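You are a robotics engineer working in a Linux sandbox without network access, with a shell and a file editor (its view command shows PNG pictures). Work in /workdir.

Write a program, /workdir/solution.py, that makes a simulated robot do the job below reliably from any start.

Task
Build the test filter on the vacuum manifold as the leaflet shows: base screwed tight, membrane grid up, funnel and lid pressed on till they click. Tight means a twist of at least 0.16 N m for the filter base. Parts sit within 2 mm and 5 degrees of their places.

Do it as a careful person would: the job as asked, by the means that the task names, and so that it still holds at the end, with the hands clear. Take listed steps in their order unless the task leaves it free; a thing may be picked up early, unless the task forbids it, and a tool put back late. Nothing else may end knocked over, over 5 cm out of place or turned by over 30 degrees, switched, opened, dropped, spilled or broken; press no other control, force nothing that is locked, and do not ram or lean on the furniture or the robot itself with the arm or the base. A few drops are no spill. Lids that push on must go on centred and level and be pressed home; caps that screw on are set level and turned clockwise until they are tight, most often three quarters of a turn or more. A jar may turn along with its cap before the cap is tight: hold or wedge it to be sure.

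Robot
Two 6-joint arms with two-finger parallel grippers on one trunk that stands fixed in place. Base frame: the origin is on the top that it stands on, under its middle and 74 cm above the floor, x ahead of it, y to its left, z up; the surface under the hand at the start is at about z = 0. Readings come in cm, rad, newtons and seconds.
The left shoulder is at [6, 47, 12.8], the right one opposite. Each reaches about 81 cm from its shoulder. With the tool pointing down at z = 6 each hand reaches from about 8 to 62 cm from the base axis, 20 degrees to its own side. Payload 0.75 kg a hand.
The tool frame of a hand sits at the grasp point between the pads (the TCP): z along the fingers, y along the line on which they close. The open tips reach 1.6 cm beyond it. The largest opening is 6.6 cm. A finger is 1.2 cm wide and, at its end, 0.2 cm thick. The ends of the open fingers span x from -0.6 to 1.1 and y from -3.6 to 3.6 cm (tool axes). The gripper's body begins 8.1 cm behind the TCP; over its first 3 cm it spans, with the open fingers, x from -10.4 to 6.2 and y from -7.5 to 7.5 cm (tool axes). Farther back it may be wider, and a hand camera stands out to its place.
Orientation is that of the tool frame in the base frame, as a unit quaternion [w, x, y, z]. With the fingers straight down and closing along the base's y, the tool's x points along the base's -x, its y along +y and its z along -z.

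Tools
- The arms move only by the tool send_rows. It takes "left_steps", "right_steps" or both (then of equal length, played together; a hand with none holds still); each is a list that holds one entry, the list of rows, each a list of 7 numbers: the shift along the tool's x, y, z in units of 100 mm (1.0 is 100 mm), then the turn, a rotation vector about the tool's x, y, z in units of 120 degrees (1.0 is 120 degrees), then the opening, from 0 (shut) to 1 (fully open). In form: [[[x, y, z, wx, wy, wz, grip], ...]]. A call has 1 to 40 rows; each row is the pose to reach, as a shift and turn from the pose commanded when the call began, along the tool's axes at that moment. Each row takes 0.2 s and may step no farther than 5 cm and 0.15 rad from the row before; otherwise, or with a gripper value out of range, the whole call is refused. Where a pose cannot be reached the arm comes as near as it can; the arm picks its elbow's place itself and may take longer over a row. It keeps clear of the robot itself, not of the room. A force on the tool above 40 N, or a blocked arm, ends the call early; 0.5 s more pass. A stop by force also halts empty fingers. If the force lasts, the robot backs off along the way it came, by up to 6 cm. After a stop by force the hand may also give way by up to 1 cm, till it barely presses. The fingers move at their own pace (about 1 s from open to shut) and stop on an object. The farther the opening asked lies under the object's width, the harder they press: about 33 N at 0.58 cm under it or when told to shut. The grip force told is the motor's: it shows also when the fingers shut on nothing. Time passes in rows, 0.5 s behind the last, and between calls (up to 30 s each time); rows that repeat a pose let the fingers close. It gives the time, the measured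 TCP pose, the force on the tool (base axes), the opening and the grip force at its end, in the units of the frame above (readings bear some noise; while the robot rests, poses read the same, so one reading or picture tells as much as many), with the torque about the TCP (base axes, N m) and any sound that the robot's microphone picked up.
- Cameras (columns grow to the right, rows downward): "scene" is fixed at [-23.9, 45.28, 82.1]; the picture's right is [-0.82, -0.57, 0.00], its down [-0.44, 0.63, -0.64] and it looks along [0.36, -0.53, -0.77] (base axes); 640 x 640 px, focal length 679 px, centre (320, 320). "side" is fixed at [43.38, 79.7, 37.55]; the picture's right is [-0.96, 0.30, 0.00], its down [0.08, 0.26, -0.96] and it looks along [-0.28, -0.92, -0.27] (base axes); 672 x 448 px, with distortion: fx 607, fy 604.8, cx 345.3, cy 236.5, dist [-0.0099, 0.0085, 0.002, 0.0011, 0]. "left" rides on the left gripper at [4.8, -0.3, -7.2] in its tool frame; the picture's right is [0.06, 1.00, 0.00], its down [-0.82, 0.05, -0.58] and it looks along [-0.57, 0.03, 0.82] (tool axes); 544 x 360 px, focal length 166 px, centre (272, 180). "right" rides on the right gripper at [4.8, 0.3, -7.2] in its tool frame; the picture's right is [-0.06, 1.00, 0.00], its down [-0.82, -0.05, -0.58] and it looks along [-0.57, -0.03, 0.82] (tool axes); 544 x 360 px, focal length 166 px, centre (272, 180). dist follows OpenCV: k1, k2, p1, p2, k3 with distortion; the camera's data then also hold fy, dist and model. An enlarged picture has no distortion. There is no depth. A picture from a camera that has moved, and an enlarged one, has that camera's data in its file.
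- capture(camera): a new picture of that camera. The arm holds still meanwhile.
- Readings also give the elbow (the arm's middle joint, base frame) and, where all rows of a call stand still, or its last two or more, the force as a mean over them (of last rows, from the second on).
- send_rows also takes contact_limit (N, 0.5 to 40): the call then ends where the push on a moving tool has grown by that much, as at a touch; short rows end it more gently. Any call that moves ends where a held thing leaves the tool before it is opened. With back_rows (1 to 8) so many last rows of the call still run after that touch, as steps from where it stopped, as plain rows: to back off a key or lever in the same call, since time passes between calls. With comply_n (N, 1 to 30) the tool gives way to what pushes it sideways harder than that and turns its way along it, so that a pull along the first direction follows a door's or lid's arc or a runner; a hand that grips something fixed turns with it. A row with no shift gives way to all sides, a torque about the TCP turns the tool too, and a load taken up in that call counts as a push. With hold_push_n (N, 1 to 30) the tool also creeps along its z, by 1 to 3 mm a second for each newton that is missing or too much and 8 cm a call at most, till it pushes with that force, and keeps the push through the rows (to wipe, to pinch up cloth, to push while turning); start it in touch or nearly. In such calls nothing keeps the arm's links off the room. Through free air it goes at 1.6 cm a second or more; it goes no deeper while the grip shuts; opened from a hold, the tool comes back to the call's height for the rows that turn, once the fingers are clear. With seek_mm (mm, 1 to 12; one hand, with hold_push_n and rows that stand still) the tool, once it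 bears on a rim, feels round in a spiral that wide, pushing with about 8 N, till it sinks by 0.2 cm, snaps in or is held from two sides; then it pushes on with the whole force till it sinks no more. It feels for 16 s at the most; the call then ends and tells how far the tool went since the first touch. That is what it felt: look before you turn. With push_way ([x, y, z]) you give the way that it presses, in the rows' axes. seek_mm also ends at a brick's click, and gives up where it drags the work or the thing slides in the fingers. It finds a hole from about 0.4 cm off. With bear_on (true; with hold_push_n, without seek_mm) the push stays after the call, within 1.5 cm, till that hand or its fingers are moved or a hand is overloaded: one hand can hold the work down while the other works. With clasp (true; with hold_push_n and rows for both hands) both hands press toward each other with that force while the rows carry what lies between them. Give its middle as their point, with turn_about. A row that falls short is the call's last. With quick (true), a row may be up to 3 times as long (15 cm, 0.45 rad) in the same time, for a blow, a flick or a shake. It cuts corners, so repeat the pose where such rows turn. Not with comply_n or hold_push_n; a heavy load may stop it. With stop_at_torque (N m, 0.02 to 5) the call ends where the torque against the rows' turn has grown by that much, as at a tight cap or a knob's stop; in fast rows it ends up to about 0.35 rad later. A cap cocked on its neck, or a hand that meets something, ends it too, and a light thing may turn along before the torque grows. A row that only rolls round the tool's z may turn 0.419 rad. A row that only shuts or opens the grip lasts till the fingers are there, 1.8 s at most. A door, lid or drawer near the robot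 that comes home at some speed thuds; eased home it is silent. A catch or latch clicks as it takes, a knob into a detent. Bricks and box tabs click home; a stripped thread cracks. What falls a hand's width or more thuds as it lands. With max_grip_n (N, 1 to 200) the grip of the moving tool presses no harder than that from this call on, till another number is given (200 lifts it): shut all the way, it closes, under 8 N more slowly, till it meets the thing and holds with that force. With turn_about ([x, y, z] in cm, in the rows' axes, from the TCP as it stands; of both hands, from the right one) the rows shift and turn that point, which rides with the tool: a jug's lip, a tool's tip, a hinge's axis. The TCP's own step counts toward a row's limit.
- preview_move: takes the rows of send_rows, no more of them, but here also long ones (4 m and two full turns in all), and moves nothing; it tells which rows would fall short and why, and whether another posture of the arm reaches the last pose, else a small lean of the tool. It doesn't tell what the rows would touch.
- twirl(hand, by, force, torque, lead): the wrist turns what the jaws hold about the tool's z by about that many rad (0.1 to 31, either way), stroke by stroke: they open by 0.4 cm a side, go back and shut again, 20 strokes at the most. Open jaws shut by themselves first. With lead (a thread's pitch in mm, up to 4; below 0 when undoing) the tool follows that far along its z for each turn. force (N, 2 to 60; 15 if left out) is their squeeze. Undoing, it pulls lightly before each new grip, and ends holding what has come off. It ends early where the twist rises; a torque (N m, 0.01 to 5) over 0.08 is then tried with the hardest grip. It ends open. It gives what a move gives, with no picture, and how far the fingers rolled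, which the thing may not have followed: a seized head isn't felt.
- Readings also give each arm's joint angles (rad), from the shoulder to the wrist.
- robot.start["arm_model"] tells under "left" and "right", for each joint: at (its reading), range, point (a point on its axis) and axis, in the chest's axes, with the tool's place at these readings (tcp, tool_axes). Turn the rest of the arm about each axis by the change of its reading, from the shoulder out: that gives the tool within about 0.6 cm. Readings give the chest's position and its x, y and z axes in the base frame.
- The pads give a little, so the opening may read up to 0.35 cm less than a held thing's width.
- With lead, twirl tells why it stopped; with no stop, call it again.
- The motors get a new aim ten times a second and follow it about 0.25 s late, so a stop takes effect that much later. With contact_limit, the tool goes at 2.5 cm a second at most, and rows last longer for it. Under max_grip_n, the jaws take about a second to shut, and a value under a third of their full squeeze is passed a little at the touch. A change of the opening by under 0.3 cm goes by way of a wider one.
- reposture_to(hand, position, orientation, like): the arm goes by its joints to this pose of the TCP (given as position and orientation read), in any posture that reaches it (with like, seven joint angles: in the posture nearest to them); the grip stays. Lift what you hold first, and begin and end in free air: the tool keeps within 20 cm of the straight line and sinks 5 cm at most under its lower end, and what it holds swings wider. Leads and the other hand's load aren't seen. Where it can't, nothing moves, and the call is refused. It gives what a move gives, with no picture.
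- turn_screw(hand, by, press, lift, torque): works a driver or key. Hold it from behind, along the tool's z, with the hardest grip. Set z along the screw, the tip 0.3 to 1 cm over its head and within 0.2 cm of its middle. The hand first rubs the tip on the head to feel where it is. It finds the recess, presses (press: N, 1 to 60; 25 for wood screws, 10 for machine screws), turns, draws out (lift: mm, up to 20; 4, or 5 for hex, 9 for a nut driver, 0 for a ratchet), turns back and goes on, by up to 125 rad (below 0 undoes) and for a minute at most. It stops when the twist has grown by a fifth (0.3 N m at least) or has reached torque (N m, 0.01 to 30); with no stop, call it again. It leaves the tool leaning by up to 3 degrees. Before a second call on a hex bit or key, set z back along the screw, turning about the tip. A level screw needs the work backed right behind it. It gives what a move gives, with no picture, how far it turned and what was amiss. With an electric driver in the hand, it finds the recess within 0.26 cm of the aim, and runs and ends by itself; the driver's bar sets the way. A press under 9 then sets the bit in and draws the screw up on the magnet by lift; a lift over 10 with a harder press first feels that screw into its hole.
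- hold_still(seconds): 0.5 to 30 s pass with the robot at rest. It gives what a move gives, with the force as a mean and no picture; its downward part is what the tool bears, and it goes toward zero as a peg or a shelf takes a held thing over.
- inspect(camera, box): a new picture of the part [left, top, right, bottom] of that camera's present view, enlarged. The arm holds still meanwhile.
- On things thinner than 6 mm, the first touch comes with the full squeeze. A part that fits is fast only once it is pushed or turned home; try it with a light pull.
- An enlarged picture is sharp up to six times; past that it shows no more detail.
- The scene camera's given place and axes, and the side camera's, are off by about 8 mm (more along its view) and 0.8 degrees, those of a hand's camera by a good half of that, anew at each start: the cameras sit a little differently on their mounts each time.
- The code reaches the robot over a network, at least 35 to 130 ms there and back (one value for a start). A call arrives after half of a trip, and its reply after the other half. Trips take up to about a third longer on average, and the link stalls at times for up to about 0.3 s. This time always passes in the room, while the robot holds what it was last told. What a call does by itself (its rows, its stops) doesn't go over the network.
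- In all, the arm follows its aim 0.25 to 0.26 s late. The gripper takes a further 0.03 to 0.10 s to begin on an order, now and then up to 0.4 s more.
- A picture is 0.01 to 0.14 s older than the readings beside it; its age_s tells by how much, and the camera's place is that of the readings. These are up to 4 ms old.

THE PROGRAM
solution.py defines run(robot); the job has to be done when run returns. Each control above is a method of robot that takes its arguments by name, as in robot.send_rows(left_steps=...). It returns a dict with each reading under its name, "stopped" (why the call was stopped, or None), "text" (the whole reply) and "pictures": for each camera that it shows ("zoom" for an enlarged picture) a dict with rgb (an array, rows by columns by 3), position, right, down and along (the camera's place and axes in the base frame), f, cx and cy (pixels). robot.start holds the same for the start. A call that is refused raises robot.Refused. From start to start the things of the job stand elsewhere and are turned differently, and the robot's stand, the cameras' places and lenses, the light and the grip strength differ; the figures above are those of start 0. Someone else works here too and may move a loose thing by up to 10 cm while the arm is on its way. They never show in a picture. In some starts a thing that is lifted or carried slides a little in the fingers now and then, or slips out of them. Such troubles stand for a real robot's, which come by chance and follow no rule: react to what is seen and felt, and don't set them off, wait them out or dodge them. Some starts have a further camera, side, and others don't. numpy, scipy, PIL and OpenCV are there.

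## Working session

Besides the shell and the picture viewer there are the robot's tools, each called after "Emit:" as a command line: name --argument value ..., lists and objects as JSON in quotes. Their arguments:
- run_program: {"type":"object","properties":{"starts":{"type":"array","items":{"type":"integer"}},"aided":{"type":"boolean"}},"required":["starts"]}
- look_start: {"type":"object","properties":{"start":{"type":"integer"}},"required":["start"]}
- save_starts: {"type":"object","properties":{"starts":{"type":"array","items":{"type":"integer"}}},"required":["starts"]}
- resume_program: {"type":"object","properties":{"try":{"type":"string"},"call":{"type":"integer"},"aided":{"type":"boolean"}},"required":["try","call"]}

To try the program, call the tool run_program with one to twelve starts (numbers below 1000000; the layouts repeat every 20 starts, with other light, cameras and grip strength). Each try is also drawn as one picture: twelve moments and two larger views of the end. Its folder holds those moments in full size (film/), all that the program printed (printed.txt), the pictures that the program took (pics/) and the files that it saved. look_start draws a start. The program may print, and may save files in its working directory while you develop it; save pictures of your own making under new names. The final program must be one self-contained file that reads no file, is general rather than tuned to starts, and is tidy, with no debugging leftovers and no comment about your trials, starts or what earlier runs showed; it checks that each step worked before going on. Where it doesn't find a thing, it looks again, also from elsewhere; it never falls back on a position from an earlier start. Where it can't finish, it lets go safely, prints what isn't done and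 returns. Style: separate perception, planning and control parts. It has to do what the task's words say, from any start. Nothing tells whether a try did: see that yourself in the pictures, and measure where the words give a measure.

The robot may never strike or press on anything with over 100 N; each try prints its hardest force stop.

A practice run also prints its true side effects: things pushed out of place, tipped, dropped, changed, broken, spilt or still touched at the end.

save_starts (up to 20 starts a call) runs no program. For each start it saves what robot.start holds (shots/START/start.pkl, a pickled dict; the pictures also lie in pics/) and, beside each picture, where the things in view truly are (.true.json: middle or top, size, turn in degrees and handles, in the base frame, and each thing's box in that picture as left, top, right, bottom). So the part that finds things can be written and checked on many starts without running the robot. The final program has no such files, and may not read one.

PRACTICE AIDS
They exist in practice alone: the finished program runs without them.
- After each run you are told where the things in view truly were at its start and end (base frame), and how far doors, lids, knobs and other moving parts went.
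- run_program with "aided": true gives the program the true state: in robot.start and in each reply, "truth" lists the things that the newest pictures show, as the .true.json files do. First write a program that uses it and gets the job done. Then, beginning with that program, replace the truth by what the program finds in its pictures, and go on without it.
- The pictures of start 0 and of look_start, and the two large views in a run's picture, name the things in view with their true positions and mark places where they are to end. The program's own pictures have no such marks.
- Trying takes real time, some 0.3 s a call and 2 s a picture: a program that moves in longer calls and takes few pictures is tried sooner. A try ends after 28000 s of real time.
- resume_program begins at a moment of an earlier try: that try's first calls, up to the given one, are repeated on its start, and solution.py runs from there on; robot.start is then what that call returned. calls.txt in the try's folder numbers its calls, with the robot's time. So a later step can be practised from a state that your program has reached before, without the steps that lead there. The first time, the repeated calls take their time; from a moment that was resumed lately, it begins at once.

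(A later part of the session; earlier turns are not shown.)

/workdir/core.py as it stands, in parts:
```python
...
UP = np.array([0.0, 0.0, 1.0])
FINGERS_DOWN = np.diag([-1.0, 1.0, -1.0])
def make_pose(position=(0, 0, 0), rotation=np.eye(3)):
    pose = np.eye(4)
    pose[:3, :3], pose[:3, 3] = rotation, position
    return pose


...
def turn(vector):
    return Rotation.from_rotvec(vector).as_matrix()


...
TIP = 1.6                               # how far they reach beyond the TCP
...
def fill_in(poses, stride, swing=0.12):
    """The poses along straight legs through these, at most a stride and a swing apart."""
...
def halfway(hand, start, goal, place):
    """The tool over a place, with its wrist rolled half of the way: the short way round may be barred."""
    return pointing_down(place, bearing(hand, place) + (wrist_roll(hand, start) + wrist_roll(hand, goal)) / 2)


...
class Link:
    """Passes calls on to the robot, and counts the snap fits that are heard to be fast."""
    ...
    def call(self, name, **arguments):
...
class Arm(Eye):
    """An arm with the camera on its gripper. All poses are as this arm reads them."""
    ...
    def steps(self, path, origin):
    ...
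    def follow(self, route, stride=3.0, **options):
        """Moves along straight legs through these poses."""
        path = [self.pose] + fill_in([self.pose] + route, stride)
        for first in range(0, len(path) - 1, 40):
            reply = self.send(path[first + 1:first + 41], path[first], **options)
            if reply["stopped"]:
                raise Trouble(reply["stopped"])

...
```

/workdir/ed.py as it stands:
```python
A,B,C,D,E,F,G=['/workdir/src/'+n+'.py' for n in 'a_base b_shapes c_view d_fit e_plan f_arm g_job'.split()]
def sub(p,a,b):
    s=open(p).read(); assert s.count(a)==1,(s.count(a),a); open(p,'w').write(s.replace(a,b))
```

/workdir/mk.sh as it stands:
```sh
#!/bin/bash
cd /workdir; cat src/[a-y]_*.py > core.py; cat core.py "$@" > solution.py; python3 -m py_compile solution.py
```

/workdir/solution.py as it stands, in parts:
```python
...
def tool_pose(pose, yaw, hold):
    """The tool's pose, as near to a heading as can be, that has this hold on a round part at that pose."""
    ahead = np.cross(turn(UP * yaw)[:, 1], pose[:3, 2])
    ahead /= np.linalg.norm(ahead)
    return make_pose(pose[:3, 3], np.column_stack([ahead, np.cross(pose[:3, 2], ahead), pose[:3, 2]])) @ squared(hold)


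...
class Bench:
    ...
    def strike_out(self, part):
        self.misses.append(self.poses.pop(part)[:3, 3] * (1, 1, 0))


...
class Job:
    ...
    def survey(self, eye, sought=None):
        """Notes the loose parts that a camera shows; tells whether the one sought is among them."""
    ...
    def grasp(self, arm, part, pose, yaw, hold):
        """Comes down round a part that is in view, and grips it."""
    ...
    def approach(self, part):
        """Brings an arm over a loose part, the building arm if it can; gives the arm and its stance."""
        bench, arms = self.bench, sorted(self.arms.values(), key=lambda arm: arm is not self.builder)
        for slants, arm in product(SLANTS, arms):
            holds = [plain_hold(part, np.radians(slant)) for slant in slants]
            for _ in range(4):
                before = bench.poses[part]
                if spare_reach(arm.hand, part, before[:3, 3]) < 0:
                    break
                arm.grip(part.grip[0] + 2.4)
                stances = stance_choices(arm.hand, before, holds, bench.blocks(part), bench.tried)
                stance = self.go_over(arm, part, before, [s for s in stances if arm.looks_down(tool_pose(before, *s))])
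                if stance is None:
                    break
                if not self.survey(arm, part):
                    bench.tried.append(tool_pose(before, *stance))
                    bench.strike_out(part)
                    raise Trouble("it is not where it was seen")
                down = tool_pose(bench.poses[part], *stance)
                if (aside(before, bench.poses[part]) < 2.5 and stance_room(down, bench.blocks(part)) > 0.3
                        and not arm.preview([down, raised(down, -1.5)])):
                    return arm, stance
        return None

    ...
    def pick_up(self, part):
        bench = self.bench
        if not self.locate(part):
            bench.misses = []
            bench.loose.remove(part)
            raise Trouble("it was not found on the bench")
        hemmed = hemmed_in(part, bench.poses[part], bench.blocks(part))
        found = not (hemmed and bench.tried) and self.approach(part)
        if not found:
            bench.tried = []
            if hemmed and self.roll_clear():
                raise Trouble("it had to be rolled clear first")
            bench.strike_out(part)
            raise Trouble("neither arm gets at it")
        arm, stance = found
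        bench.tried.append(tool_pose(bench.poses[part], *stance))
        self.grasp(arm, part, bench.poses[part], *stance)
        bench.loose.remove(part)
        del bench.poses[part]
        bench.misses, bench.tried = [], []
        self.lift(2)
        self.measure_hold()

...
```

View /workdir/runs/055_start348/film.png

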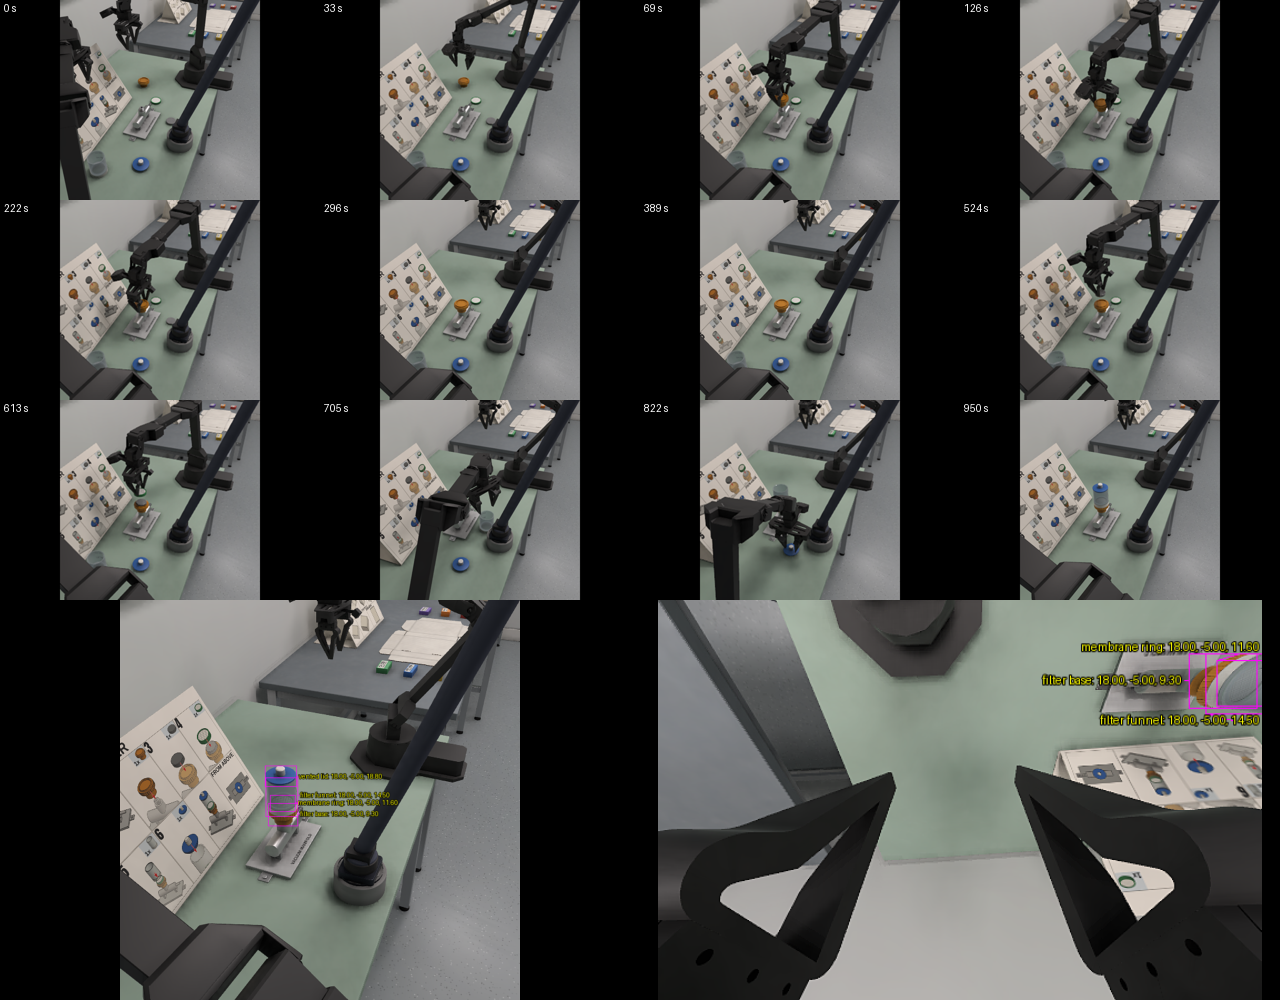

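```bash
cd /workdir && cat dev.py | head -150; cat exp14.py | head -80
```

```text
"""dev-only hooks: logs every call and saves every fit with an overlay"""
import pickle, cv2, numpy as np, os, sys, time
np.set_printoptions(precision=2, suppress=True, linewidth=170)
OUT=open('log.txt','a'); N=[0]; CALL=[0]; TRUTH={}
def pr(*a): print(f'[{CALL[0]}]',*a,file=OUT,flush=True)
def tr(part):
    t=TRUTH.get(part.name.split()[-1]); return '' if t is None else f"T{t['centre'][:2]} z{t['foot_top_z'][0]} tilt{t['tilt']} yaw{t['yaw']}"
KEYS=('position','orientation','ft_force','mean force','ft_torque','width','grip_force','joint angles','elbow')
LIMIT=[2500]
class Abort(Exception): pass
class Spy:
    def __init__(s,r): s._r=r; s.start=r.start; s.Refused=r.Refused; s._t(r.start)
    def _t(s,r):
        for t in r.get('truth') or []: TRUTH[t['name'].split()[-1]]=t
    def __getattr__(s,n):
        def f(**k):
            if CALL[0]>LIMIT[0]: raise Abort()
            r=getattr(s._r,n)(**k); CALL[0]+=1; s._t(r)
            ex=[l for l in r['text'].split('\n') if not l.startswith(('time','chest','left joints','right joints','every row','stops so far','stopped')) and not l.split(':')[0].endswith(KEYS)]
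            o={a:b for a,b in k.items() if 'steps' not in a and a not in('contact_limit','push_way')}
            if n=='preview_move':
                if ex: pr('preview',ex[0][22:100])
            elif n in('inspect','capture'):
                if 'heard' in r['text']: pr(n,[l for l in ex if 'heard' in l])
            else:
                h='left' if 'left_steps' in k or k.get('hand')=='left' else 'right'
                if ex or r['stopped'] or o: pr('CALL',n if n!='send_rows' else '',o or '',('STOP '+r['stopped']) if r['stopped'] else '',[e[:120] for e in ex] or '',*[r.get(f'{h}_{x}','') for x in('position','ft_force','ft_torque','width')])
                else: pr('      .',h[0],len(k[h+'_steps'][0]),*[r.get(f'{h}_{x}','') for x in('position','ft_force','ft_torque','width')])
            return r
        return f
def overlay(G,view,cs,F,hidden):
    img=cv2.resize(view.rgb[:,:,::-1],None,fx=2,fy=2,interpolation=cv2.INTER_CUBIC)
    for c in cs:
        U=view.project(G['apply'](F.pose,c.points)); H=view.sample(hidden,U) if hidden is not None else 0*U[:,0]
        for u,h in zip(U,H):
            if np.all(abs(u)<1e4): cv2.circle(img,tuple(int(x) for x in np.round(((u+0.5)*2-0.5)*16)),36,(255,255,0) if h>.5 else (0,0,255),-1,cv2.LINE_AA,4)
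    cv2.putText(img,f"{F.support:.2f} {F.count} t{np.degrees(G['tilt_of'](F.pose)):.0f}",(5,90),0,1.5,(0,255,255),3); return img
def hook(G):
    fit=G['fit_shape']
    def fit_shape(view,shape,guess,shift,tilt,search=0.0,hidden=None,**k):
        F=fit(view,shape,guess,shift,tilt,search,hidden,**k); N[0]+=1; fr=sys._getframe(1); part=fr.f_locals.get('part')
        what=part.name.split()[-1] if part else fr.f_code.co_name.split('_')[-1]
        name=f'f{N[0]:03d}_{what}_{fr.f_back.f_code.co_name}'
        img=overlay(G,view,shape(G['apply'](G['inverse'](F.pose),view.camera[:3,3])),F,hidden); cv2.imwrite(name+'.jpg',img,[cv2.IMWRITE_JPEG_QUALITY,80])
        arm=fr.f_locals.get('self')
        if os.environ.get("PK"): pickle.dump(dict(pic=view.picture,bench=view.bench,camera=view.camera,guess=guess,pose=F.pose,hidden=None if hidden is None else np.packbits(hidden>.5),args=(shift,tilt,search),truth=dict(TRUTH),call=CALL[0],support=F.support,tool=getattr(arm,'pose',None),hand=getattr(arm,'name',None),width=getattr(arm,'width',None)),open(name+'.pk','wb'))
        pr('  ',name,f'sup {F.support:.2f} n {F.count}','pos',F.pose[:3,3],'d',F.pose[:3,3]-guess[:3,3],'tilt',np.degrees(G['turn_between'](G['UP'],F.pose[:3,2]))[:2].round(1),tr(part) if part else '')
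        return F
    G['fit_shape']=fit_shape
    anyw=G['fit_any_way_up']
    def fit_any(view,part,spot,hidden):
        F=anyw(view,part,spot,hidden); N[0]+=1; name=f'f{N[0]:03d}_{part.name.split()[-1]}_any'
        img=overlay(G,view,G['solid_contours'](part,G['apply'](G['inverse'](F.pose),view.camera[:3,3])),F,hidden); cv2.imwrite(name+'.jpg',img,[cv2.IMWRITE_JPEG_QUALITY,80])
        if os.environ.get("PK"): pickle.dump(dict(pic=view.picture,bench=view.bench,camera=view.camera,spot=spot,pose=F.pose,hidden=np.packbits(hidden>.5),truth=dict(TRUTH),call=CALL[0],support=F.support),open(name+'.pk','wb'))
        pr('  ',name,f'sup {F.support:.2f} n {F.count}','mid',G['apply'](F.pose,G['UP']*part.height/2),'tilt %.0f'%np.degrees(G['tilt_of'](F.pose)),tr(part)); return F
    G['fit_any_way_up']=fit_any
    init=G['View'].__init__
    def vinit(s,picture,bench,camera=None): init(s,picture,bench,camera); s.picture=picture; s.bench=bench
    G['View'].__init__=vinit
    def wrap(cls,name,after=None,before=None):
        f=getattr(G.get(cls),name,None)
        if f is None: return
        def g(s,*a,**k):
            c=CALL[0]
            if before: before(s,*a,**k)
            try: r=f(s,*a,**k)
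            except G['Trouble'] as t:
                if not getattr(t,'seen',0): t.seen=1; pr('!!!',name,t)
                raise
            if after: after(s,r,CALL[0]-c,*a,**k)
            return r
        setattr(G[cls],name,g)
    deg=lambda P:np.degrees(P[:2,2]).round(1)
    wrap('Arm','settle',lambda s,r,n,goal,*a,**k:pr('   settle',n,'err mm',(G['offset'](goal,s.pose)[:3]*10).round(1),'deg %.1f'%np.degrees(np.linalg.norm(G['offset'](goal,s.pose)[3:]))))
    cur=[None]
    def begin(s,p): cur[0]=p; pr('=====',p.name,tr(p))
    wrap('Job','install',before=begin)
    wrap('Job','go_over',lambda s,r,n,arm,part,spot,*a:pr('over',arm.hand,spot[:3,3],r and 'yaw %.0f lean %.0f'%(np.degrees(r[0]),np.degrees(G['lean'](r[1]))),n,'calls'))
    wrap('Job','measure_hold',lambda s,r,n,*a,**k:pr('   hold',G['inverse'](s.load.hold)[:3,3],deg(G['inverse'](s.load.hold)),s.load.arm.width))
    wrap('Job','misfit',lambda s,r,n,*a:pr('misfit',r[:3,3],deg(r),tr(s.load.part)))
    def placed(s,r,n,part):
        m=None if r is None else G['inverse'](s.bench.seat(part))@r
        pr('PLACED',*(['none'] if m is None else [m[:3,3],deg(m)]),'snaps',s.link.snaps,tr(part))
    wrap('Job','find_on_stack',placed)
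    wrap('Job','survey',lambda s,r,n,eye,*a,**k:pr('seen',eye.name,r,n,{p.name.split()[-1]:x[:2,3].round(1).tolist() for p,x in s.bench.poses.items()}))
    wrap('Job','prepare',lambda s,r,n:pr('SITE',s.bench.site[:2,3],s.bench.manifold[:2,3],'shift',(s.scene.camera-s.scene.mount)[:2,3]))
    for n in('roll_clear','regrip','stroke','put_down','set_on','recover','grasp','release','press_lid','refasten_funnel','finish'): wrap('Job',n,before=lambda s,*a,n=n,**k:pr(n))
    run=G['run']
    def run2(robot):
        t=time.time(); c=time.process_time()
        try: run(Spy(robot))
        except Abort: print('DEV ABORT')
        finally: pr('END real %.0f cpu %.0f'%(time.time()-t,time.process_time()-c))
    G['run']=run2

import sys; sys.path.insert(0,"/workdir")
def _run(robot):
    link=Link(robot); arm=Arm(link,'left'); arm.follow([arm.home]); out=open('map.txt','w')
    def limit(b,z,ln,roll,op,c=FEET['left'],r1=30,r0=4):
        arm.opening=op
        R=turn(UP*b)@turn((0,ln,0))@turn(UP*roll)@FINGERS_DOWN
        P=lambda r,h: make_pose(c+turn(UP*b)@(r,0,h),R)
        path=fill_in([arm.pose,P(r1,16),P(r1,z)],8,.5); n=len(path)
        rs=np.arange(18,r0-.1,-.5); path+= [P(r,z) for r in rs]
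        path=path[:40]
        t=link.call('preview_move',**arm.steps(path,arm.pose))['text']
        m=re.search(r'fall short: row (\d+)[^(]*\(row \d+: ([^;]*);',t)
        if not m: return 'free'
        k=int(m.group(1))-1-n
        return ('%.1f'%(rs[k]+.5) if k>=0 else 'early')+('' if 'body' in m.group(2) else '!')
    for b in(-0.95,):
      for op in(0,1):
        for z in(2,4,6):
            for ln in(0,.35,.7,1.0):
                print('b',b,'op',op,'z',z,'lean',ln,[limit(b,z,ln,np.radians(r),op) for r in(0,90,-90,170)],file=out,flush=True)
    for b in(-1.5,-0.4,0):
        for z in(4,6):
            for ln in(0,.35,.7):
                print('b',b,'op',0,'z',z,'lean',ln,[limit(b,z,ln,np.radians(r),0) for r in(0,90,-90,170)],file=out,flush=True)
    for b in(0.3,1.2):
        for z in(2,4,6):
            for ln in(0,.35,.7):
                print('pole b',b,'op',0,'z',z,'lean',ln,[limit(b,z,ln,np.radians(r),0,np.zeros(3),20,3) for r in(0,90,-90)],file=out,flush=True)
def run(robot):
    try: _run(robot)
    except Exception as e: print('CRASH',repr(e)); import traceback; traceback.print_exc()
```

```bash
cd /workdir && sed -i "s/if ex: pr('preview',ex\[0\]\[22:100\])/if ex: pr('preview',ex[0][22:330])/" dev.py && ./mk.sh hooks.py && tail -3 solution.py
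```

```text
import sys; sys.path.insert(0,'/workdir')
import dev; dev.hook(globals())
```

Emit:
run_program --starts '[347,348]'

```text
start 347: the program ran to its end; ended at 799 s after 853 calls; force stops 0; side effects: none; picture: runs/056_start347/film.png
truly, at the start (base frame, cm): support disc middle [15.5, -33.2, 0.5], turned 70.0 degrees; membrane ring middle [30.1, 22.3, 0.5], turned 76.0 degrees; filter base middle [20.6, 4.8, 1.8], turned 36.0 degrees; filter funnel middle [28.2, -21.6, 3.8], turned -65.0 degrees; vented lid middle [30.2, -8.8, 1.3], turned 12.0 degrees
truly, at the end (base frame, cm): support disc middle [12.0, 5.0, 11.2], turned 152.0 degrees; membrane ring middle [12.0, 5.0, 11.6], turned 122.0 degrees; filter base middle [12.0, 5.0, 9.3], turned 112.0 degrees; filter funnel middle [12.0, 5.0, 14.5], turned 32.0 degrees; vented lid middle [12.0, 5.0, 18.8], turned 86.0 degrees
support disc: it is not seen clearly
The filter is built.

start 348: the program ran to its end; ended at 704 s after 799 calls; force stops 0; side effects: none; picture: runs/056_start348/film.png
truly, at the start (base frame, cm): support disc middle [7.1, -10.0, 0.5], turned 51.0 degrees; membrane ring middle [18.5, -21.1, 0.5], turned 75.0 degrees; filter base middle [29.5, -31.5, 1.8], turned -149.0 degrees; filter funnel middle [21.9, 22.3, 3.8], turned 18.0 degrees; vented lid middle [9.5, 14.9, 1.3], turned -28.0 degrees; leaflet middle [39.1, 2.0, 13.3], turned -88.0 degrees
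truly, at the end (base frame, cm): support disc middle [18.0, -5.0, 11.2], turned -21.0 degrees; membrane ring middle [18.0, -5.0, 11.6], turned -106.0 degrees; filter base middle [18.0, -5.0, 9.3], turned 138.0 degrees; filter funnel middle [18.0, -5.0, 14.5], turned -100.0 degrees; vented lid middle [18.0, -5.0, 18.8], turned -130.0 degrees
membrane ring: stopped in row 21 (right hand): the held thing left the tool; the commanded pose is now the measured one
The filter is built.
```

```bash
cd /workdir && cp final_v4.py solution.py; for s in 347 348; do W=330 ./lg runs/056_start$s 'preview|over |seen ' | awk '/===== support/,/===== membrane/' | head -45; done
```

```text
[268] ===== support disc 
[275] seen scene True 7 {'disc': [16.0, -33.2], 'ring': [31.3, 23.3], 'funnel': [29.3, -20.8], 'lid': [31.5, -7.7]}
[280] over right [ 15.97 -33.23   0.02] yaw 54 lean 0 4 calls
[283] seen right True 3 {'disc': [15.1, -33.1], 'ring': [31.3, 23.3], 'funnel': [29.3, -20.8], 'lid': [31.5, -7.7]}
[284] preview short: row 2 (row 2: the arm would meet the robot's body; short by 0.9 cm and 0.0 rad; no clear posture reaches the last pose from here; it does with the tool turned by [-0.157, -0.209, 0.0] rad about the base axes)
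[286] preview short: row 6 (row 6: the arm would meet the robot's body; short by 0.5 cm and 0.0 rad; no clear posture reaches the last pose from here; it does with the tool turned by [-0.14, -0.227, 0.0] rad about the base axes)
[288] over right [ 15.1  -33.06  -0.16] yaw 42 lean 0 3 calls
[291] seen right True 3 {'disc': [15.1, -33.1], 'ring': [31.3, 23.3], 'funnel': [29.3, -20.8], 'lid': [31.5, -7.7]}
[309] put_down
[311] over right [25.  2.  0.] yaw 69 lean 0 2 calls
[340] seen scene True 6 {'ring': [31.1, 23.1], 'funnel': [29.3, -20.9], 'lid': [31.3, -8.0], 'disc': [25.6, 2.6]}
[345] over left [25.63  2.59  0.02] yaw -51 lean 0 4 calls
[349] seen left True 4 {'ring': [31.1, 23.1], 'funnel': [29.3, -20.9], 'lid': [30.4, -8.8], 'disc': [24.9, 1.8]}
[352] !!! grasp it is not seen clearly
[368] seen left True 4 {'ring': [31.1, 23.1], 'funnel': [29.3, -20.9], 'lid': [30.4, -8.8], 'disc': [30.4, 9.8]}
[368] ===== support disc 
[374] seen scene True 6 {'ring': [31.1, 23.1], 'funnel': [29.3, -20.8], 'lid': [31.5, -7.7], 'disc': [31.3, 10.7]}
[377] over left [31.31 10.69  0.05] yaw -55 lean 0 2 calls
[380] seen left True 3 {'ring': [31.1, 23.1], 'funnel': [29.3, -20.8], 'lid': [31.5, -7.7], 'disc': [30.4, 9.7]}
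[441] PLACED [0.   0.07 0.03] [0.2 0.4] snaps 0 
[441] ===== membrane ring 
[208] ===== support disc 
[216] seen scene True 8 {'disc': [7.6, -10.0], 'ring': [18.9, -20.8], 'funnel': [23.7, 21.5], 'lid': [9.9, 15.2]}
[219] over right [ 7.58 -9.96 -0.04] yaw 73 lean 0 2 calls
[223] seen right True 4 {'disc': [8.1, -10.2], 'ring': [19.3, -21.4], 'funnel': [23.7, 21.5], 'lid': [9.9, 15.2]}
[275] PLACED [-0.01  0.03  0.05] [-0.1  0.4] snaps 0 
[275] ===== membrane ring 
```

```bash
cd /workdir && cmp solution.py final_v4.py && rm -rf tmp/src_v4 && cp -r src tmp/src_v4 && python3 - <<'EOF'
from ed import *
sub(G, '''                if not self.survey(arm, part):
                    bench.tried.append(tool_pose(before, *stance))
                    bench.strike_out(part)
''', '''                bench.tried.append(tool_pose(before, *stance))
                if not self.survey(arm, part):
                    bench.strike_out(part)
''')
sub(G, '''        bench.tried.append(tool_pose(bench.poses[part], *stance))
        self.grasp(''', '''        self.grasp(''')
EOF
diff -r tmp/src_v4 src; rm -rf runs/055_start34[0-3]/pics runs/055_start34[69]/pics runs/055_start35*/pics; ./mk.sh hooks.py
```

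```text
diff -r tmp/src_v4/g_job.py src/g_job.py
209a210
>                 bench.tried.append(tool_pose(before, *stance))
211d211
<                     bench.tried.append(tool_pose(before, *stance))
259d258
<         bench.tried.append(tool_pose(bench.poses[part], *stance))
```

Emit:
run_program --starts '[352,353,354,355,356,357,358,359,360,361,362,363]'

```text
start 352: the program ran to its end; ended at 685 s after 731 calls; force stops 0; side effects: none; picture: runs/057_start352/film.png
truly, at the start (base frame, cm): support disc middle [31.0, 9.1, 0.5], turned 149.0 degrees; membrane ring middle [25.3, 23.0, 0.5], turned -76.0 degrees; filter base middle [22.5, 13.5, 1.8], turned 134.0 degrees; filter funnel middle [16.4, -8.6, 3.8], turned 64.0 degrees; vented lid middle [14.3, -21.5, 1.3], turned -28.0 degrees
truly, at the end (base frame, cm): support disc middle [12.0, 5.0, 11.2], turned -154.0 degrees; membrane ring middle [12.1, 5.0, 11.6], turned -14.0 degrees; filter base middle [12.0, 5.0, 9.3], turned -159.0 degrees; filter funnel middle [12.0, 5.0, 14.5], turned 95.0 degrees; vented lid middle [12.0, 5.0, 18.8], turned 31.0 degrees
The filter is built.

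start 353: the program ran to its end; ended at 581 s after 654 calls; force stops 0; side effects: none; picture: runs/057_start353/film.png
truly, at the start (base frame, cm): support disc middle [7.8, 7.1, 0.5], turned 143.0 degrees; membrane ring middle [28.8, 4.2, 0.5], turned -121.0 degrees; filter base middle [14.0, -9.1, 1.8], turned -40.0 degrees; filter funnel middle [26.6, 22.9, 3.8], turned -30.0 degrees; vented lid middle [19.3, 41.7, 1.3], turned -4.0 degrees
truly, at the end (base frame, cm): support disc middle [18.0, 5.0, 11.2], turned 109.0 degrees; membrane ring middle [18.0, 5.0, 11.6], turned -75.0 degrees; filter base middle [18.0, 5.0, 9.3], turned 77.0 degrees; filter funnel middle [18.0, 5.0, 14.5], turned 18.0 degrees; vented lid middle [18.0, 5.0, 18.8], turned 17.0 degrees
The filter is built.

start 354: the program ran to its end; ended at 752 s after 884 calls; force stops 0; side effects: none; picture: runs/057_start354/film.png
truly, at the start (base frame, cm): support disc middle [10.3, 6.3, 0.5], turned 103.0 degrees; membrane ring middle [18.9, -41.1, 0.5], turned -3.0 degrees; filter base middle [25.1, -23.9, 1.8], turned -106.0 degrees; filter funnel middle [11.9, 24.0, 3.8], turned -71.0 degrees; vented lid middle [22.7, 10.4, 1.3], turned -148.0 degrees; leaflet middle [46.3, -11.5, 13.3], turned -87.0 degrees
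truly, at the end (base frame, cm): support disc middle [18.0, -5.0, 11.2], turned 33.0 degrees; membrane ring middle [18.1, -5.0, 11.6], turned -7.0 degrees; filter base middle [18.0, -5.0, 9.3], turned -150.0 degrees; filter funnel middle [18.0, -5.0, 14.5], turned -121.0 degrees; vented lid middle [18.0, -5.0, 18.8], turned 151.0 degrees; leaflet middle [46.3, -11.5, 13.3], turned -87.0 degrees
support disc: it is not seen clearly
The filter is built.

start 355: the program ran to its end; ended at 781 s after 710 calls; force stops 0; side effects: none; picture: runs/057_start355/film.png
truly, at the start (base frame, cm): support disc middle [19.9, 12.5, 0.5], turned 85.0 degrees; membrane ring middle [9.0, -8.5, 0.5], turned -27.0 degrees; filter base middle [17.2, -22.2, 1.8], turned 120.0 degrees; filter funnel middle [0.4, 29.7, 3.8], turned -39.0 degrees; vented lid middle [8.9, 12.8, 1.3], turned -94.0 degrees; leaflet middle [43.3, 7.0, 13.3], turned -79.0 degrees
truly, at the end (base frame, cm): support disc middle [18.0, -5.0, 11.2], turned 36.0 degrees; membrane ring middle [5.0, -3.8, 0.5], turned -25.0 degrees; filter base middle [18.0, -5.0, 9.3], turned 53.0 degrees; filter funnel middle [0.4, 29.7, 3.8], turned -39.0 degrees; vented lid middle [8.9, 12.8, 1.3], turned -94.0 degrees
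membrane ring: it is not seen clearly
membrane ring: neither arm gets at it
membrane ring: neither arm gets at it
membrane ring: it was not found on the bench
membrane ring: neither arm gets at it
membrane ring: neither arm gets at it
membrane ring: it was not found on the bench
membrane ring: neither arm gets at it
membrane ring: neither arm gets at it
Stopped: the membrane ring could not be fitted.
Not done: membrane ring, filter funnel, vented lid.

start 356: the program ran to its end; ended at 624 s after 678 calls; force stops 0; side effects: none; picture: runs/057_start356/film.png
truly, at the start (base frame, cm): support disc middle [28.0, 10.9, 0.5], turned 34.0 degrees; membrane ring middle [18.6, -24.2, 0.5], turned 106.0 degrees; filter base middle [26.9, -33.6, 1.8], turned 145.0 degrees; filter funnel middle [7.0, -11.0, 3.8], turned -91.0 degrees; vented lid middle [11.2, 9.9, 1.3], turned 48.0 degrees; leaflet middle [43.9, -14.9, 13.3], turned -87.0 degrees
truly, at the end (base frame, cm): support disc middle [18.0, -5.0, 11.2], turned 20.0 degrees; membrane ring middle [18.0, -4.9, 11.6], turned 40.0 degrees; filter base middle [18.0, -5.0, 9.3], turned 101.0 degrees; filter funnel middle [18.0, -5.0, 14.5], turned -167.0 degrees; vented lid middle [18.0, -5.0, 18.8], turned -53.0 degrees; leaflet middle [43.9, -14.9, 13.3], turned -87.0 degrees
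The filter is built.

start 357: the program ran to its end; ended at 680 s after 782 calls; force stops 0; side effects: none; picture: runs/057_start357/film.png
truly, at the start (base frame, cm): support disc middle [26.0, 5.1, 0.5], turned -139.0 degrees; membrane ring middle [24.0, 13.5, 0.5], turned -40.0 degrees; filter base middle [4.7, 12.4, 1.8], turned 89.0 degrees; filter funnel middle [20.2, -19.2, 3.8], turned -136.0 degrees; vented lid middle [20.2, -8.8, 1.3], turned 90.0 degrees
truly, at the end (base frame, cm): support disc middle [12.0, 5.0, 11.2], turned -87.0 degrees; membrane ring middle [12.0, 5.0, 11.6], turned 30.0 degrees; filter base middle [12.0, 5.0, 9.3], turned 154.0 degrees; filter funnel middle [12.0, 5.0, 14.5], turned -38.0 degrees; vented lid middle [12.0, 5.0, 18.8], turned 158.0 degrees
filter base: it is not seen clearly
The filter is built.

start 358: the program ran to its end; ended at 862 s after 976 calls; force stops 0; side effects: none; picture: runs/057_start358/film.png
truly, at the start (base frame, cm): support disc middle [9.2, -0.7, 0.5], turned 115.0 degrees; membrane ring middle [14.5, -35.0, 0.5], turned -112.0 degrees; filter base middle [2.3, -14.4, 1.8], turned -175.0 degrees; filter funnel middle [13.9, 19.0, 3.8], turned -79.0 degrees; vented lid middle [35.8, 28.6, 1.3], turned -179.0 degrees; leaflet middle [36.4, -1.8, 13.3], turned -99.0 degrees
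truly, at the end (base frame, cm): support disc middle [18.0, -5.0, 11.2], turned 32.0 degrees; membrane ring middle [18.0, -5.0, 11.6], turned -169.0 degrees; filter base middle [18.0, -5.0, 9.3], turned 126.0 degrees; filter funnel middle [18.0, -5.0, 14.5], turned -180.0 degrees; vented lid middle [18.0, -5.0, 18.8], turned 117.0 degrees
The filter is built.

start 359: the program ran to its end; ended at 709 s after 725 calls; force stops 0; side effects: none; picture: runs/057_start359/film.png
truly, at the start (base frame, cm): support disc middle [5.0, -14.6, 0.5], turned 107.0 degrees; membrane ring middle [24.3, 10.7, 0.5], turned -101.0 degrees; filter base middle [15.3, 12.8, 1.8], turned -94.0 degrees; filter funnel middle [23.4, -4.0, 3.8], turned 62.0 degrees; vented lid middle [30.6, -34.7, 1.3], turned 159.0 degrees
truly, at the end (base frame, cm): support disc middle [12.0, -5.0, 11.2], turned -90.0 degrees; membrane ring middle [12.0, -5.0, 11.6], turned 176.0 degrees; filter base middle [12.0, -5.0, 9.3], turned 147.0 degrees; filter funnel middle [12.0, -5.0, 14.5], turned 8.0 degrees; vented lid middle [12.0, -5.0, 18.8], turned 130.0 degrees
The filter is built.

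start 360: the program ran to its end; ended at 730 s after 813 calls; force stops 0; side effects: none; picture: runs/057_start360/film.png
truly, at the start (base frame, cm): support disc middle [31.2, 22.0, 0.5], turned 89.0 degrees; membrane ring middle [16.1, -36.8, 0.5], turned -167.0 degrees; filter base middle [28.6, -19.3, 1.8], turned 140.0 degrees; filter funnel middle [28.5, 1.0, 3.8], turned 145.0 degrees; vented lid middle [10.1, 32.0, 1.3], turned 159.0 degrees; leaflet middle [51.2, -4.2, 13.3], turned -89.0 degrees
truly, at the end (base frame, cm): support disc middle [18.0, -5.0, 11.2], turned -57.0 degrees; membrane ring middle [18.0, -5.0, 11.6], turned 146.0 degrees; filter base middle [18.0, -5.0, 9.3], turned 91.0 degrees; filter funnel middle [18.0, -5.0, 14.5], turned 79.0 degrees; vented lid middle [18.0, -5.0, 18.8], turned 106.0 degrees
The filter is built.

start 361: the program ran to its end; ended at 818 s after 938 calls; force stops 0; side effects: none; picture: runs/057_start361/film.png
truly, at the start (base frame, cm): support disc middle [32.0, 16.6, 0.5], turned -159.0 degrees; membrane ring middle [6.0, -33.7, 0.5], turned -25.0 degrees; filter base middle [1.5, -14.9, 1.8], turned -5.0 degrees; filter funnel middle [19.5, 15.7, 3.8], turned 66.0 degrees; vented lid middle [0.1, 23.3, 1.3], turned -119.0 degrees; leaflet middle [43.5, -14.8, 13.3], turned -103.0 degrees
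truly, at the end (base frame, cm): support disc middle [18.1, -5.0, 11.2], turned 107.0 degrees; membrane ring middle [18.0, -5.0, 11.6], turned -66.0 degrees; filter base middle [18.0, -5.0, 9.3], turned -71.0 degrees; filter funnel middle [18.0, -5.0, 14.5], turned 3.0 degrees; vented lid middle [18.0, -5.0, 18.8], turned 172.0 degrees; leaflet middle [43.5, -14.8, 13.3], turned -103.0 degrees
The filter is built.

start 362: the program ran to its end; ended at 659 s after 764 calls; force stops 0; side effects: none; picture: runs/057_start362/film.png
truly, at the start (base frame, cm): support disc middle [20.0, 6.1, 0.5], turned 104.0 degrees; membrane ring middle [8.5, 22.5, 0.5], turned 56.0 degrees; filter base middle [17.5, 21.3, 1.8], turned 28.0 degrees; filter funnel middle [7.7, -12.4, 3.8], turned -51.0 degrees; vented lid middle [22.4, -9.0, 1.3], turned 22.0 degrees
truly, at the end (base frame, cm): support disc middle [12.0, 5.0, 11.2], turned -102.0 degrees; membrane ring middle [12.0, 5.0, 11.6], turned 95.0 degrees; filter base middle [12.0, 5.0, 9.3], turned 158.0 degrees; filter funnel middle [12.0, 5.0, 14.5], turned 2.0 degrees; vented lid middle [12.0, 5.0, 18.8], turned 98.0 degrees
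filter base: it is not seen clearly
The filter is built.

start 363: the program ran to its end; ended at 733 s after 788 calls; force stops 0; side effects: none; picture: runs/057_start363/film.png
truly, at the start (base frame, cm): support disc middle [30.8, 11.8, 0.5], turned 0.0 degrees; membrane ring middle [12.6, -25.7, 0.5], turned 63.0 degrees; filter base middle [29.6, -10.3, 1.8], turned -116.0 degrees; filter funnel middle [9.5, 32.3, 3.8], turned 40.0 degrees; vented lid middle [0.6, 20.4, 1.3], turned -17.0 degrees
truly, at the end (base frame, cm): support disc middle [18.0, 5.0, 11.2], turned 54.0 degrees; membrane ring middle [18.0, 5.0, 11.6], turned 114.0 degrees; filter base middle [18.0, 5.0, 9.3], turned -43.0 degrees; filter funnel middle [18.0, 5.0, 14.5], turned 118.0 degrees; vented lid middle [18.0, 5.0, 18.8], turned 83.0 degrees
The filter is built.
```

```bash
cd /workdir && cp final_v4.py solution.py; ls runs | tail -3
```

```text
057_start361
057_start362
057_start363
```

```bash
cd /workdir && W=260 ./lg runs/057_start355 'preview|over |seen ' | awk '/===== membrane/,0' | head -70
```

```text
[420] ===== membrane ring 
[424] seen scene True 4 {'ring': [7.8, -7.7], 'funnel': [-0.3, 30.4], 'lid': [7.9, 13.4]}
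[427] over right [ 7.78 -7.69 -0.1 ] yaw -18 lean 0 2 calls
[429] seen right True 2 {'ring': [7.7, -7.4], 'funnel': [-0.3, 30.4], 'lid': [7.9, 13.4]}
[432] !!! grasp it is not seen clearly
[445] seen right True 2 {'ring': [3.5, -2.8], 'funnel': [-0.3, 30.4], 'lid': [7.9, 13.4]}
[445] ===== membrane ring 
[449] seen scene True 4 {'ring': [3.9, -2.9], 'funnel': [-0.3, 30.4], 'lid': [7.9, 13.4]}
[451] preview short: row 5, 6 (row 5: the arm would meet the robot's body; short by 3.2 cm and 0.0 rad; no clear posture reaches the last pose from here)
[451] over right [ 3.86 -2.93 -0.1 ] None 1 calls
[455] preview hort: row 11, 12 (row 11: the arm would meet the robot's body; short by 4.0 cm and 0.0 rad; no clear posture reaches the last pose from here; it does with the tool turned by [-0.052, 0.244, 0.07] rad about the base axes)
[455] over left [ 3.86 -2.93 -0.1 ] None 3 calls
[456] over right [ 3.86 -2.93 -0.1 ] None 0 calls
[457] over left [ 3.86 -2.93 -0.1 ] None 0 calls
[457] !!! install neither arm gets at it
[457] ===== membrane ring 
[460] seen scene False 3 {'funnel': [-0.3, 30.4], 'lid': [7.9, 13.4]}
[463] seen scene False 3 {'funnel': [-0.3, 30.4], 'lid': [7.9, 13.4]}
[468] seen left False 3 {'funnel': [1.5, 30.4], 'lid': [9.7, 13.4]}
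[473] seen right False 1 {'funnel': [1.5, 30.4], 'lid': [9.7, 13.4]}
[480] seen left False 3 {'funnel': [1.6, 30.4], 'lid': [9.8, 13.5]}
[485] seen right False 1 {'funnel': [1.6, 30.4], 'lid': [9.8, 13.5]}
[492] seen left True 3 {'funnel': [1.6, 30.4], 'lid': [9.8, 12.9], 'ring': [5.8, -3.5]}
[495] over right [ 5.83 -3.53 -0.63] None 2 calls
[496] over left [ 5.83 -3.53 -0.63] None 0 calls
[497] over right [ 5.83 -3.53 -0.63] None 0 calls
[498] over left [ 5.83 -3.53 -0.63] None 0 calls
[498] !!! install neither arm gets at it
[498] ===== membrane ring 
[501] seen scene False 3 {'funnel': [-0.3, 30.4], 'lid': [7.9, 13.4]}
[504] seen scene False 3 {'funnel': [-0.3, 30.4], 'lid': [7.9, 13.4]}
[508] seen left False 2 {'funnel': [1.5, 30.4], 'lid': [7.9, 13.4]}
[513] seen right False 1 {'funnel': [1.5, 30.4], 'lid': [7.9, 13.4]}
[520] seen left False 3 {'funnel': [1.6, 30.3], 'lid': [9.8, 13.4]}
[525] seen right False 1 {'funnel': [1.6, 30.3], 'lid': [9.8, 13.4]}
[531] seen left False 2 {'funnel': [1.6, 30.3], 'lid': [9.8, 12.9]}
[536] seen right False 1 {'funnel': [1.6, 30.3], 'lid': [9.8, 12.9]}
[541] seen left False 1 {'funnel': [1.6, 30.3], 'lid': [9.8, 12.9]}
[546] seen right False 1 {'funnel': [1.6, 30.3], 'lid': [9.8, 12.9]}
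[546] !!! install it was not found on the bench
[546] ===== membrane ring 
[551] PLACED none snaps 0 
[555] seen scene True 4 {'funnel': [-0.3, 30.4], 'lid': [7.9, 13.4], 'ring': [3.9, -2.9]}
[557] preview short: row 7, 8 (row 7: the arm would meet the robot's body; short by 4.2 cm and 0.0 rad; no clear posture reaches the last pose from here; it does with the tool turned by [0.0, 0.244, 0.07] rad about the base axes)
[557] over right [ 3.85 -2.93 -0.09] None 1 calls
[561] preview hort: row 11, 12 (row 11: the arm would meet the robot's body; short by 3.8 cm and 0.0 rad; no clear posture reaches the last pose from here; it does with the tool turned by [-0.052, 0.244, 0.07] rad about the base axes)
[561] over left [ 3.85 -2.93 -0.09] None 3 calls
[562] over right [ 3.85 -2.93 -0.09] None 0 calls
[563] over left [ 3.85 -2.93 -0.09] None 0 calls
[563] !!! install neither arm gets at it
[563] ===== membrane ring 
[566] seen scene False 3 {'funnel': [-0.3, 30.4], 'lid': [7.9, 13.4]}
[569] seen scene False 3 {'funnel': [-0.3, 30.4], 'lid': [7.9, 13.4]}
[574] seen left False 3 {'funnel': [1.5, 30.4], 'lid': [9.8, 13.5]}
[579] seen right False 1 {'funnel': [1.5, 30.4], 'lid': [9.8, 13.5]}
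[586] seen left False 3 {'funnel': [1.6, 30.4], 'lid': [9.8, 13.4]}
[591] seen right False 1 {'funnel': [1.6, 30.4], 'lid': [9.8, 13.4]}
[598] seen left True 3 {'funnel': [1.6, 30.4], 'lid': [9.8, 12.9], 'ring': [5.8, -3.5]}
[601] over right [ 5.82 -3.52 -0.63] None 2 calls
[602] over left [ 5.82 -3.52 -0.63] None 0 calls
[603] over right [ 5.82 -3.52 -0.63] None 0 calls
[604] over left [ 5.82 -3.52 -0.63] None 0 calls
[604] !!! install neither arm gets at it
[604] ===== membrane ring 
[607] seen scene False 3 {'funnel': [-0.3, 30.4], 'lid': [7.9, 13.4]}
[610] seen scene False 3 {'funnel': [-0.3, 30.4], 'lid': [7.9, 13.4]}
[614] seen left False 2 {'funnel': [1.5, 30.4], 'lid': [7.9, 13.4]}
[619] seen right False 1 {'funnel': [1.5, 30.4], 'lid': [7.9, 13.4]}
[626] seen left False 3 {'funnel': [1.5, 30.4], 'lid': [9.8, 13.5]}
[631] seen right False 1 {'funnel': [1.5, 30.4], 'lid': [9.8, 13.5]}
```

View /workdir/runs/057_start355/film.png

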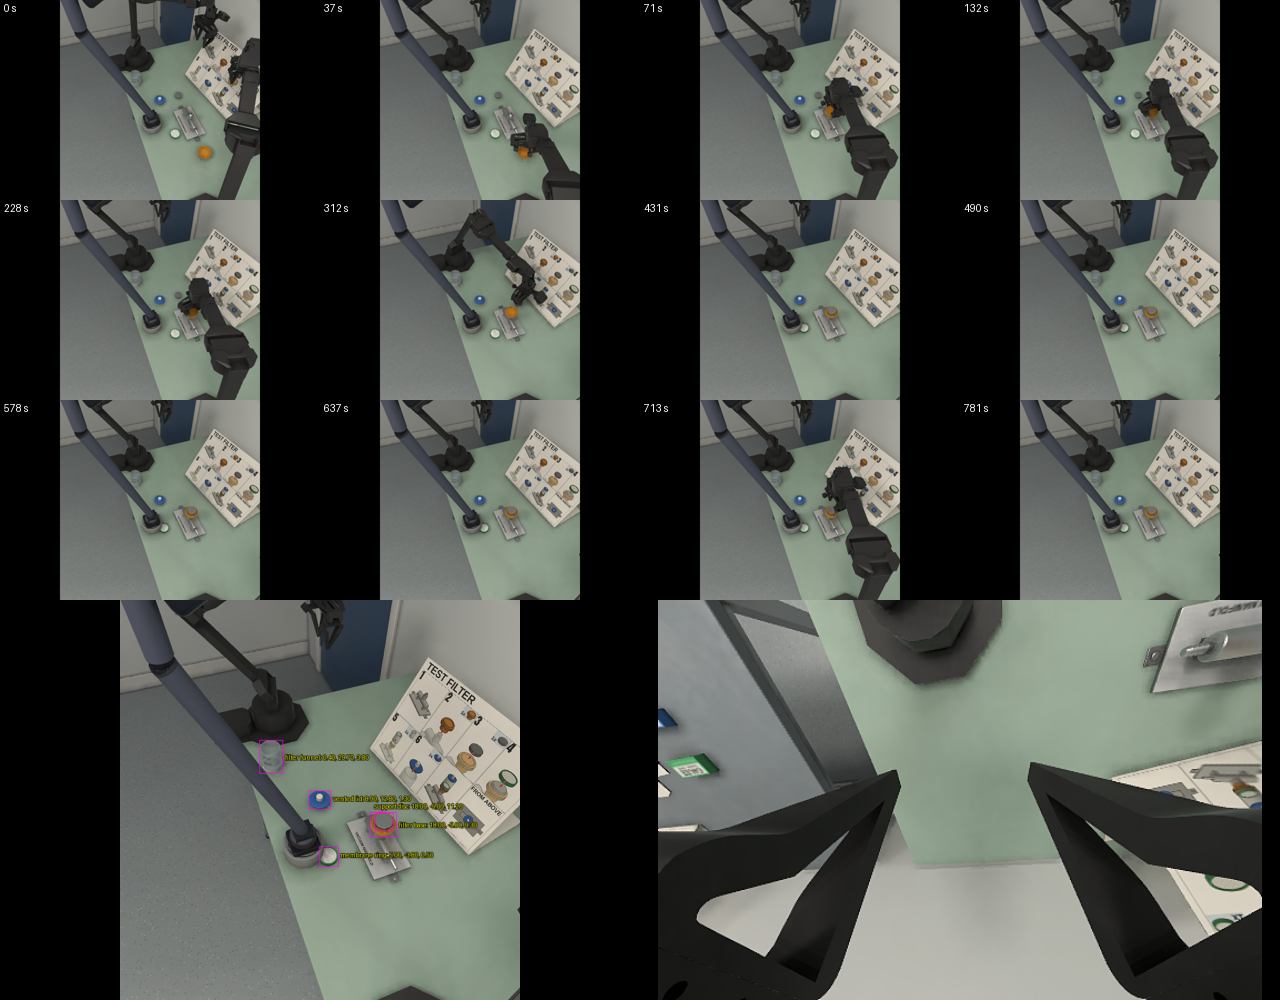

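```bash
cd /workdir && cat > exp15.py <<'EOF'

import sys; sys.path.insert(0,"/workdir")
def _run(robot):
    link=Link(robot); arm=Arm(link,'left'); arm.follow([arm.home]); out=open('map.txt','w')
    def limit(b,z,ln,roll,op,r1=20,r0=3):
        arm.opening=op
        R=turn(UP*b)@turn((0,ln,0))@turn(UP*roll)@FINGERS_DOWN
        P=lambda r,h: make_pose(turn(UP*b)@(r,0,h),R)@make_pose(-UP*TIP)
        mid=halfway('left',arm.pose,P(r1,16),np.array([20,20,22.]))
        path=fill_in([arm.pose,mid,P(r1,16),P(13,z)],12,.7); n=len(path)
        rs=np.arange(12.5,r0-.1,-.5); path+= [P(r,z) for r in rs]
        path=path[:40]
        t=link.call('preview_move',**arm.steps(path,arm.pose))['text']
        m=re.search(r'fall short: rows? (\d+)[^(]*\(row \d+: ([^;]*);',t)
        if not m: return 'free' if 'fall short' not in t else '?'
        k=int(m.group(1))-1-n
        return ('%.1f'%(rs[k]+.5) if k>=0 else 'early')+('' if 'body' in m.group(2) else '!')
    for op in(0,1):
      for b in(-90,-60,-30,0,30,60,90,120):
            for ln in(0,20,32,42):
                print('op',op,'b',b,'lean',ln,*[limit(np.radians(b),-0.2,np.radians(ln),np.radians(r),op) for r in(0,45,90,135,180,-135,-90,-45)],sep='\t',file=out,flush=True)
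def run(robot):
    try: _run(robot)
    except Exception as e: print('CRASH',repr(e)); import traceback; traceback.print_exc()
EOF
./mk.sh exp15.py
```

```text
(no output)
```

Emit:
run_program --starts '[355]' --aided true

```text
start 355: the program ran to its end; ended at 50 s after 513 calls; force stops 0; side effects: none; picture: runs/058_start355/film.png
truly, at the start (base frame, cm): support disc middle [19.9, 12.5, 0.5], turned 85.0 degrees; membrane ring middle [9.0, -8.5, 0.5], turned -27.0 degrees; filter base middle [17.2, -22.2, 1.8], turned 120.0 degrees; filter funnel middle [0.4, 29.7, 3.8], turned -39.0 degrees; vented lid middle [8.9, 12.8, 1.3], turned -94.0 degrees; leaflet middle [43.3, 7.0, 13.3], turned -79.0 degrees
truly, at the end (base frame, cm): support disc middle [19.9, 12.5, 0.5], turned 85.0 degrees; membrane ring middle [9.0, -8.5, 0.5], turned -27.0 degrees; filter base middle [17.2, -22.2, 1.8], turned 120.0 degrees; filter funnel middle [0.4, 29.7, 3.8], turned -39.0 degrees; vented lid middle [8.9, 12.8, 1.3], turned -94.0 degrees; leaflet middle [43.3, 7.0, 13.3], turned -79.0 degrees
```

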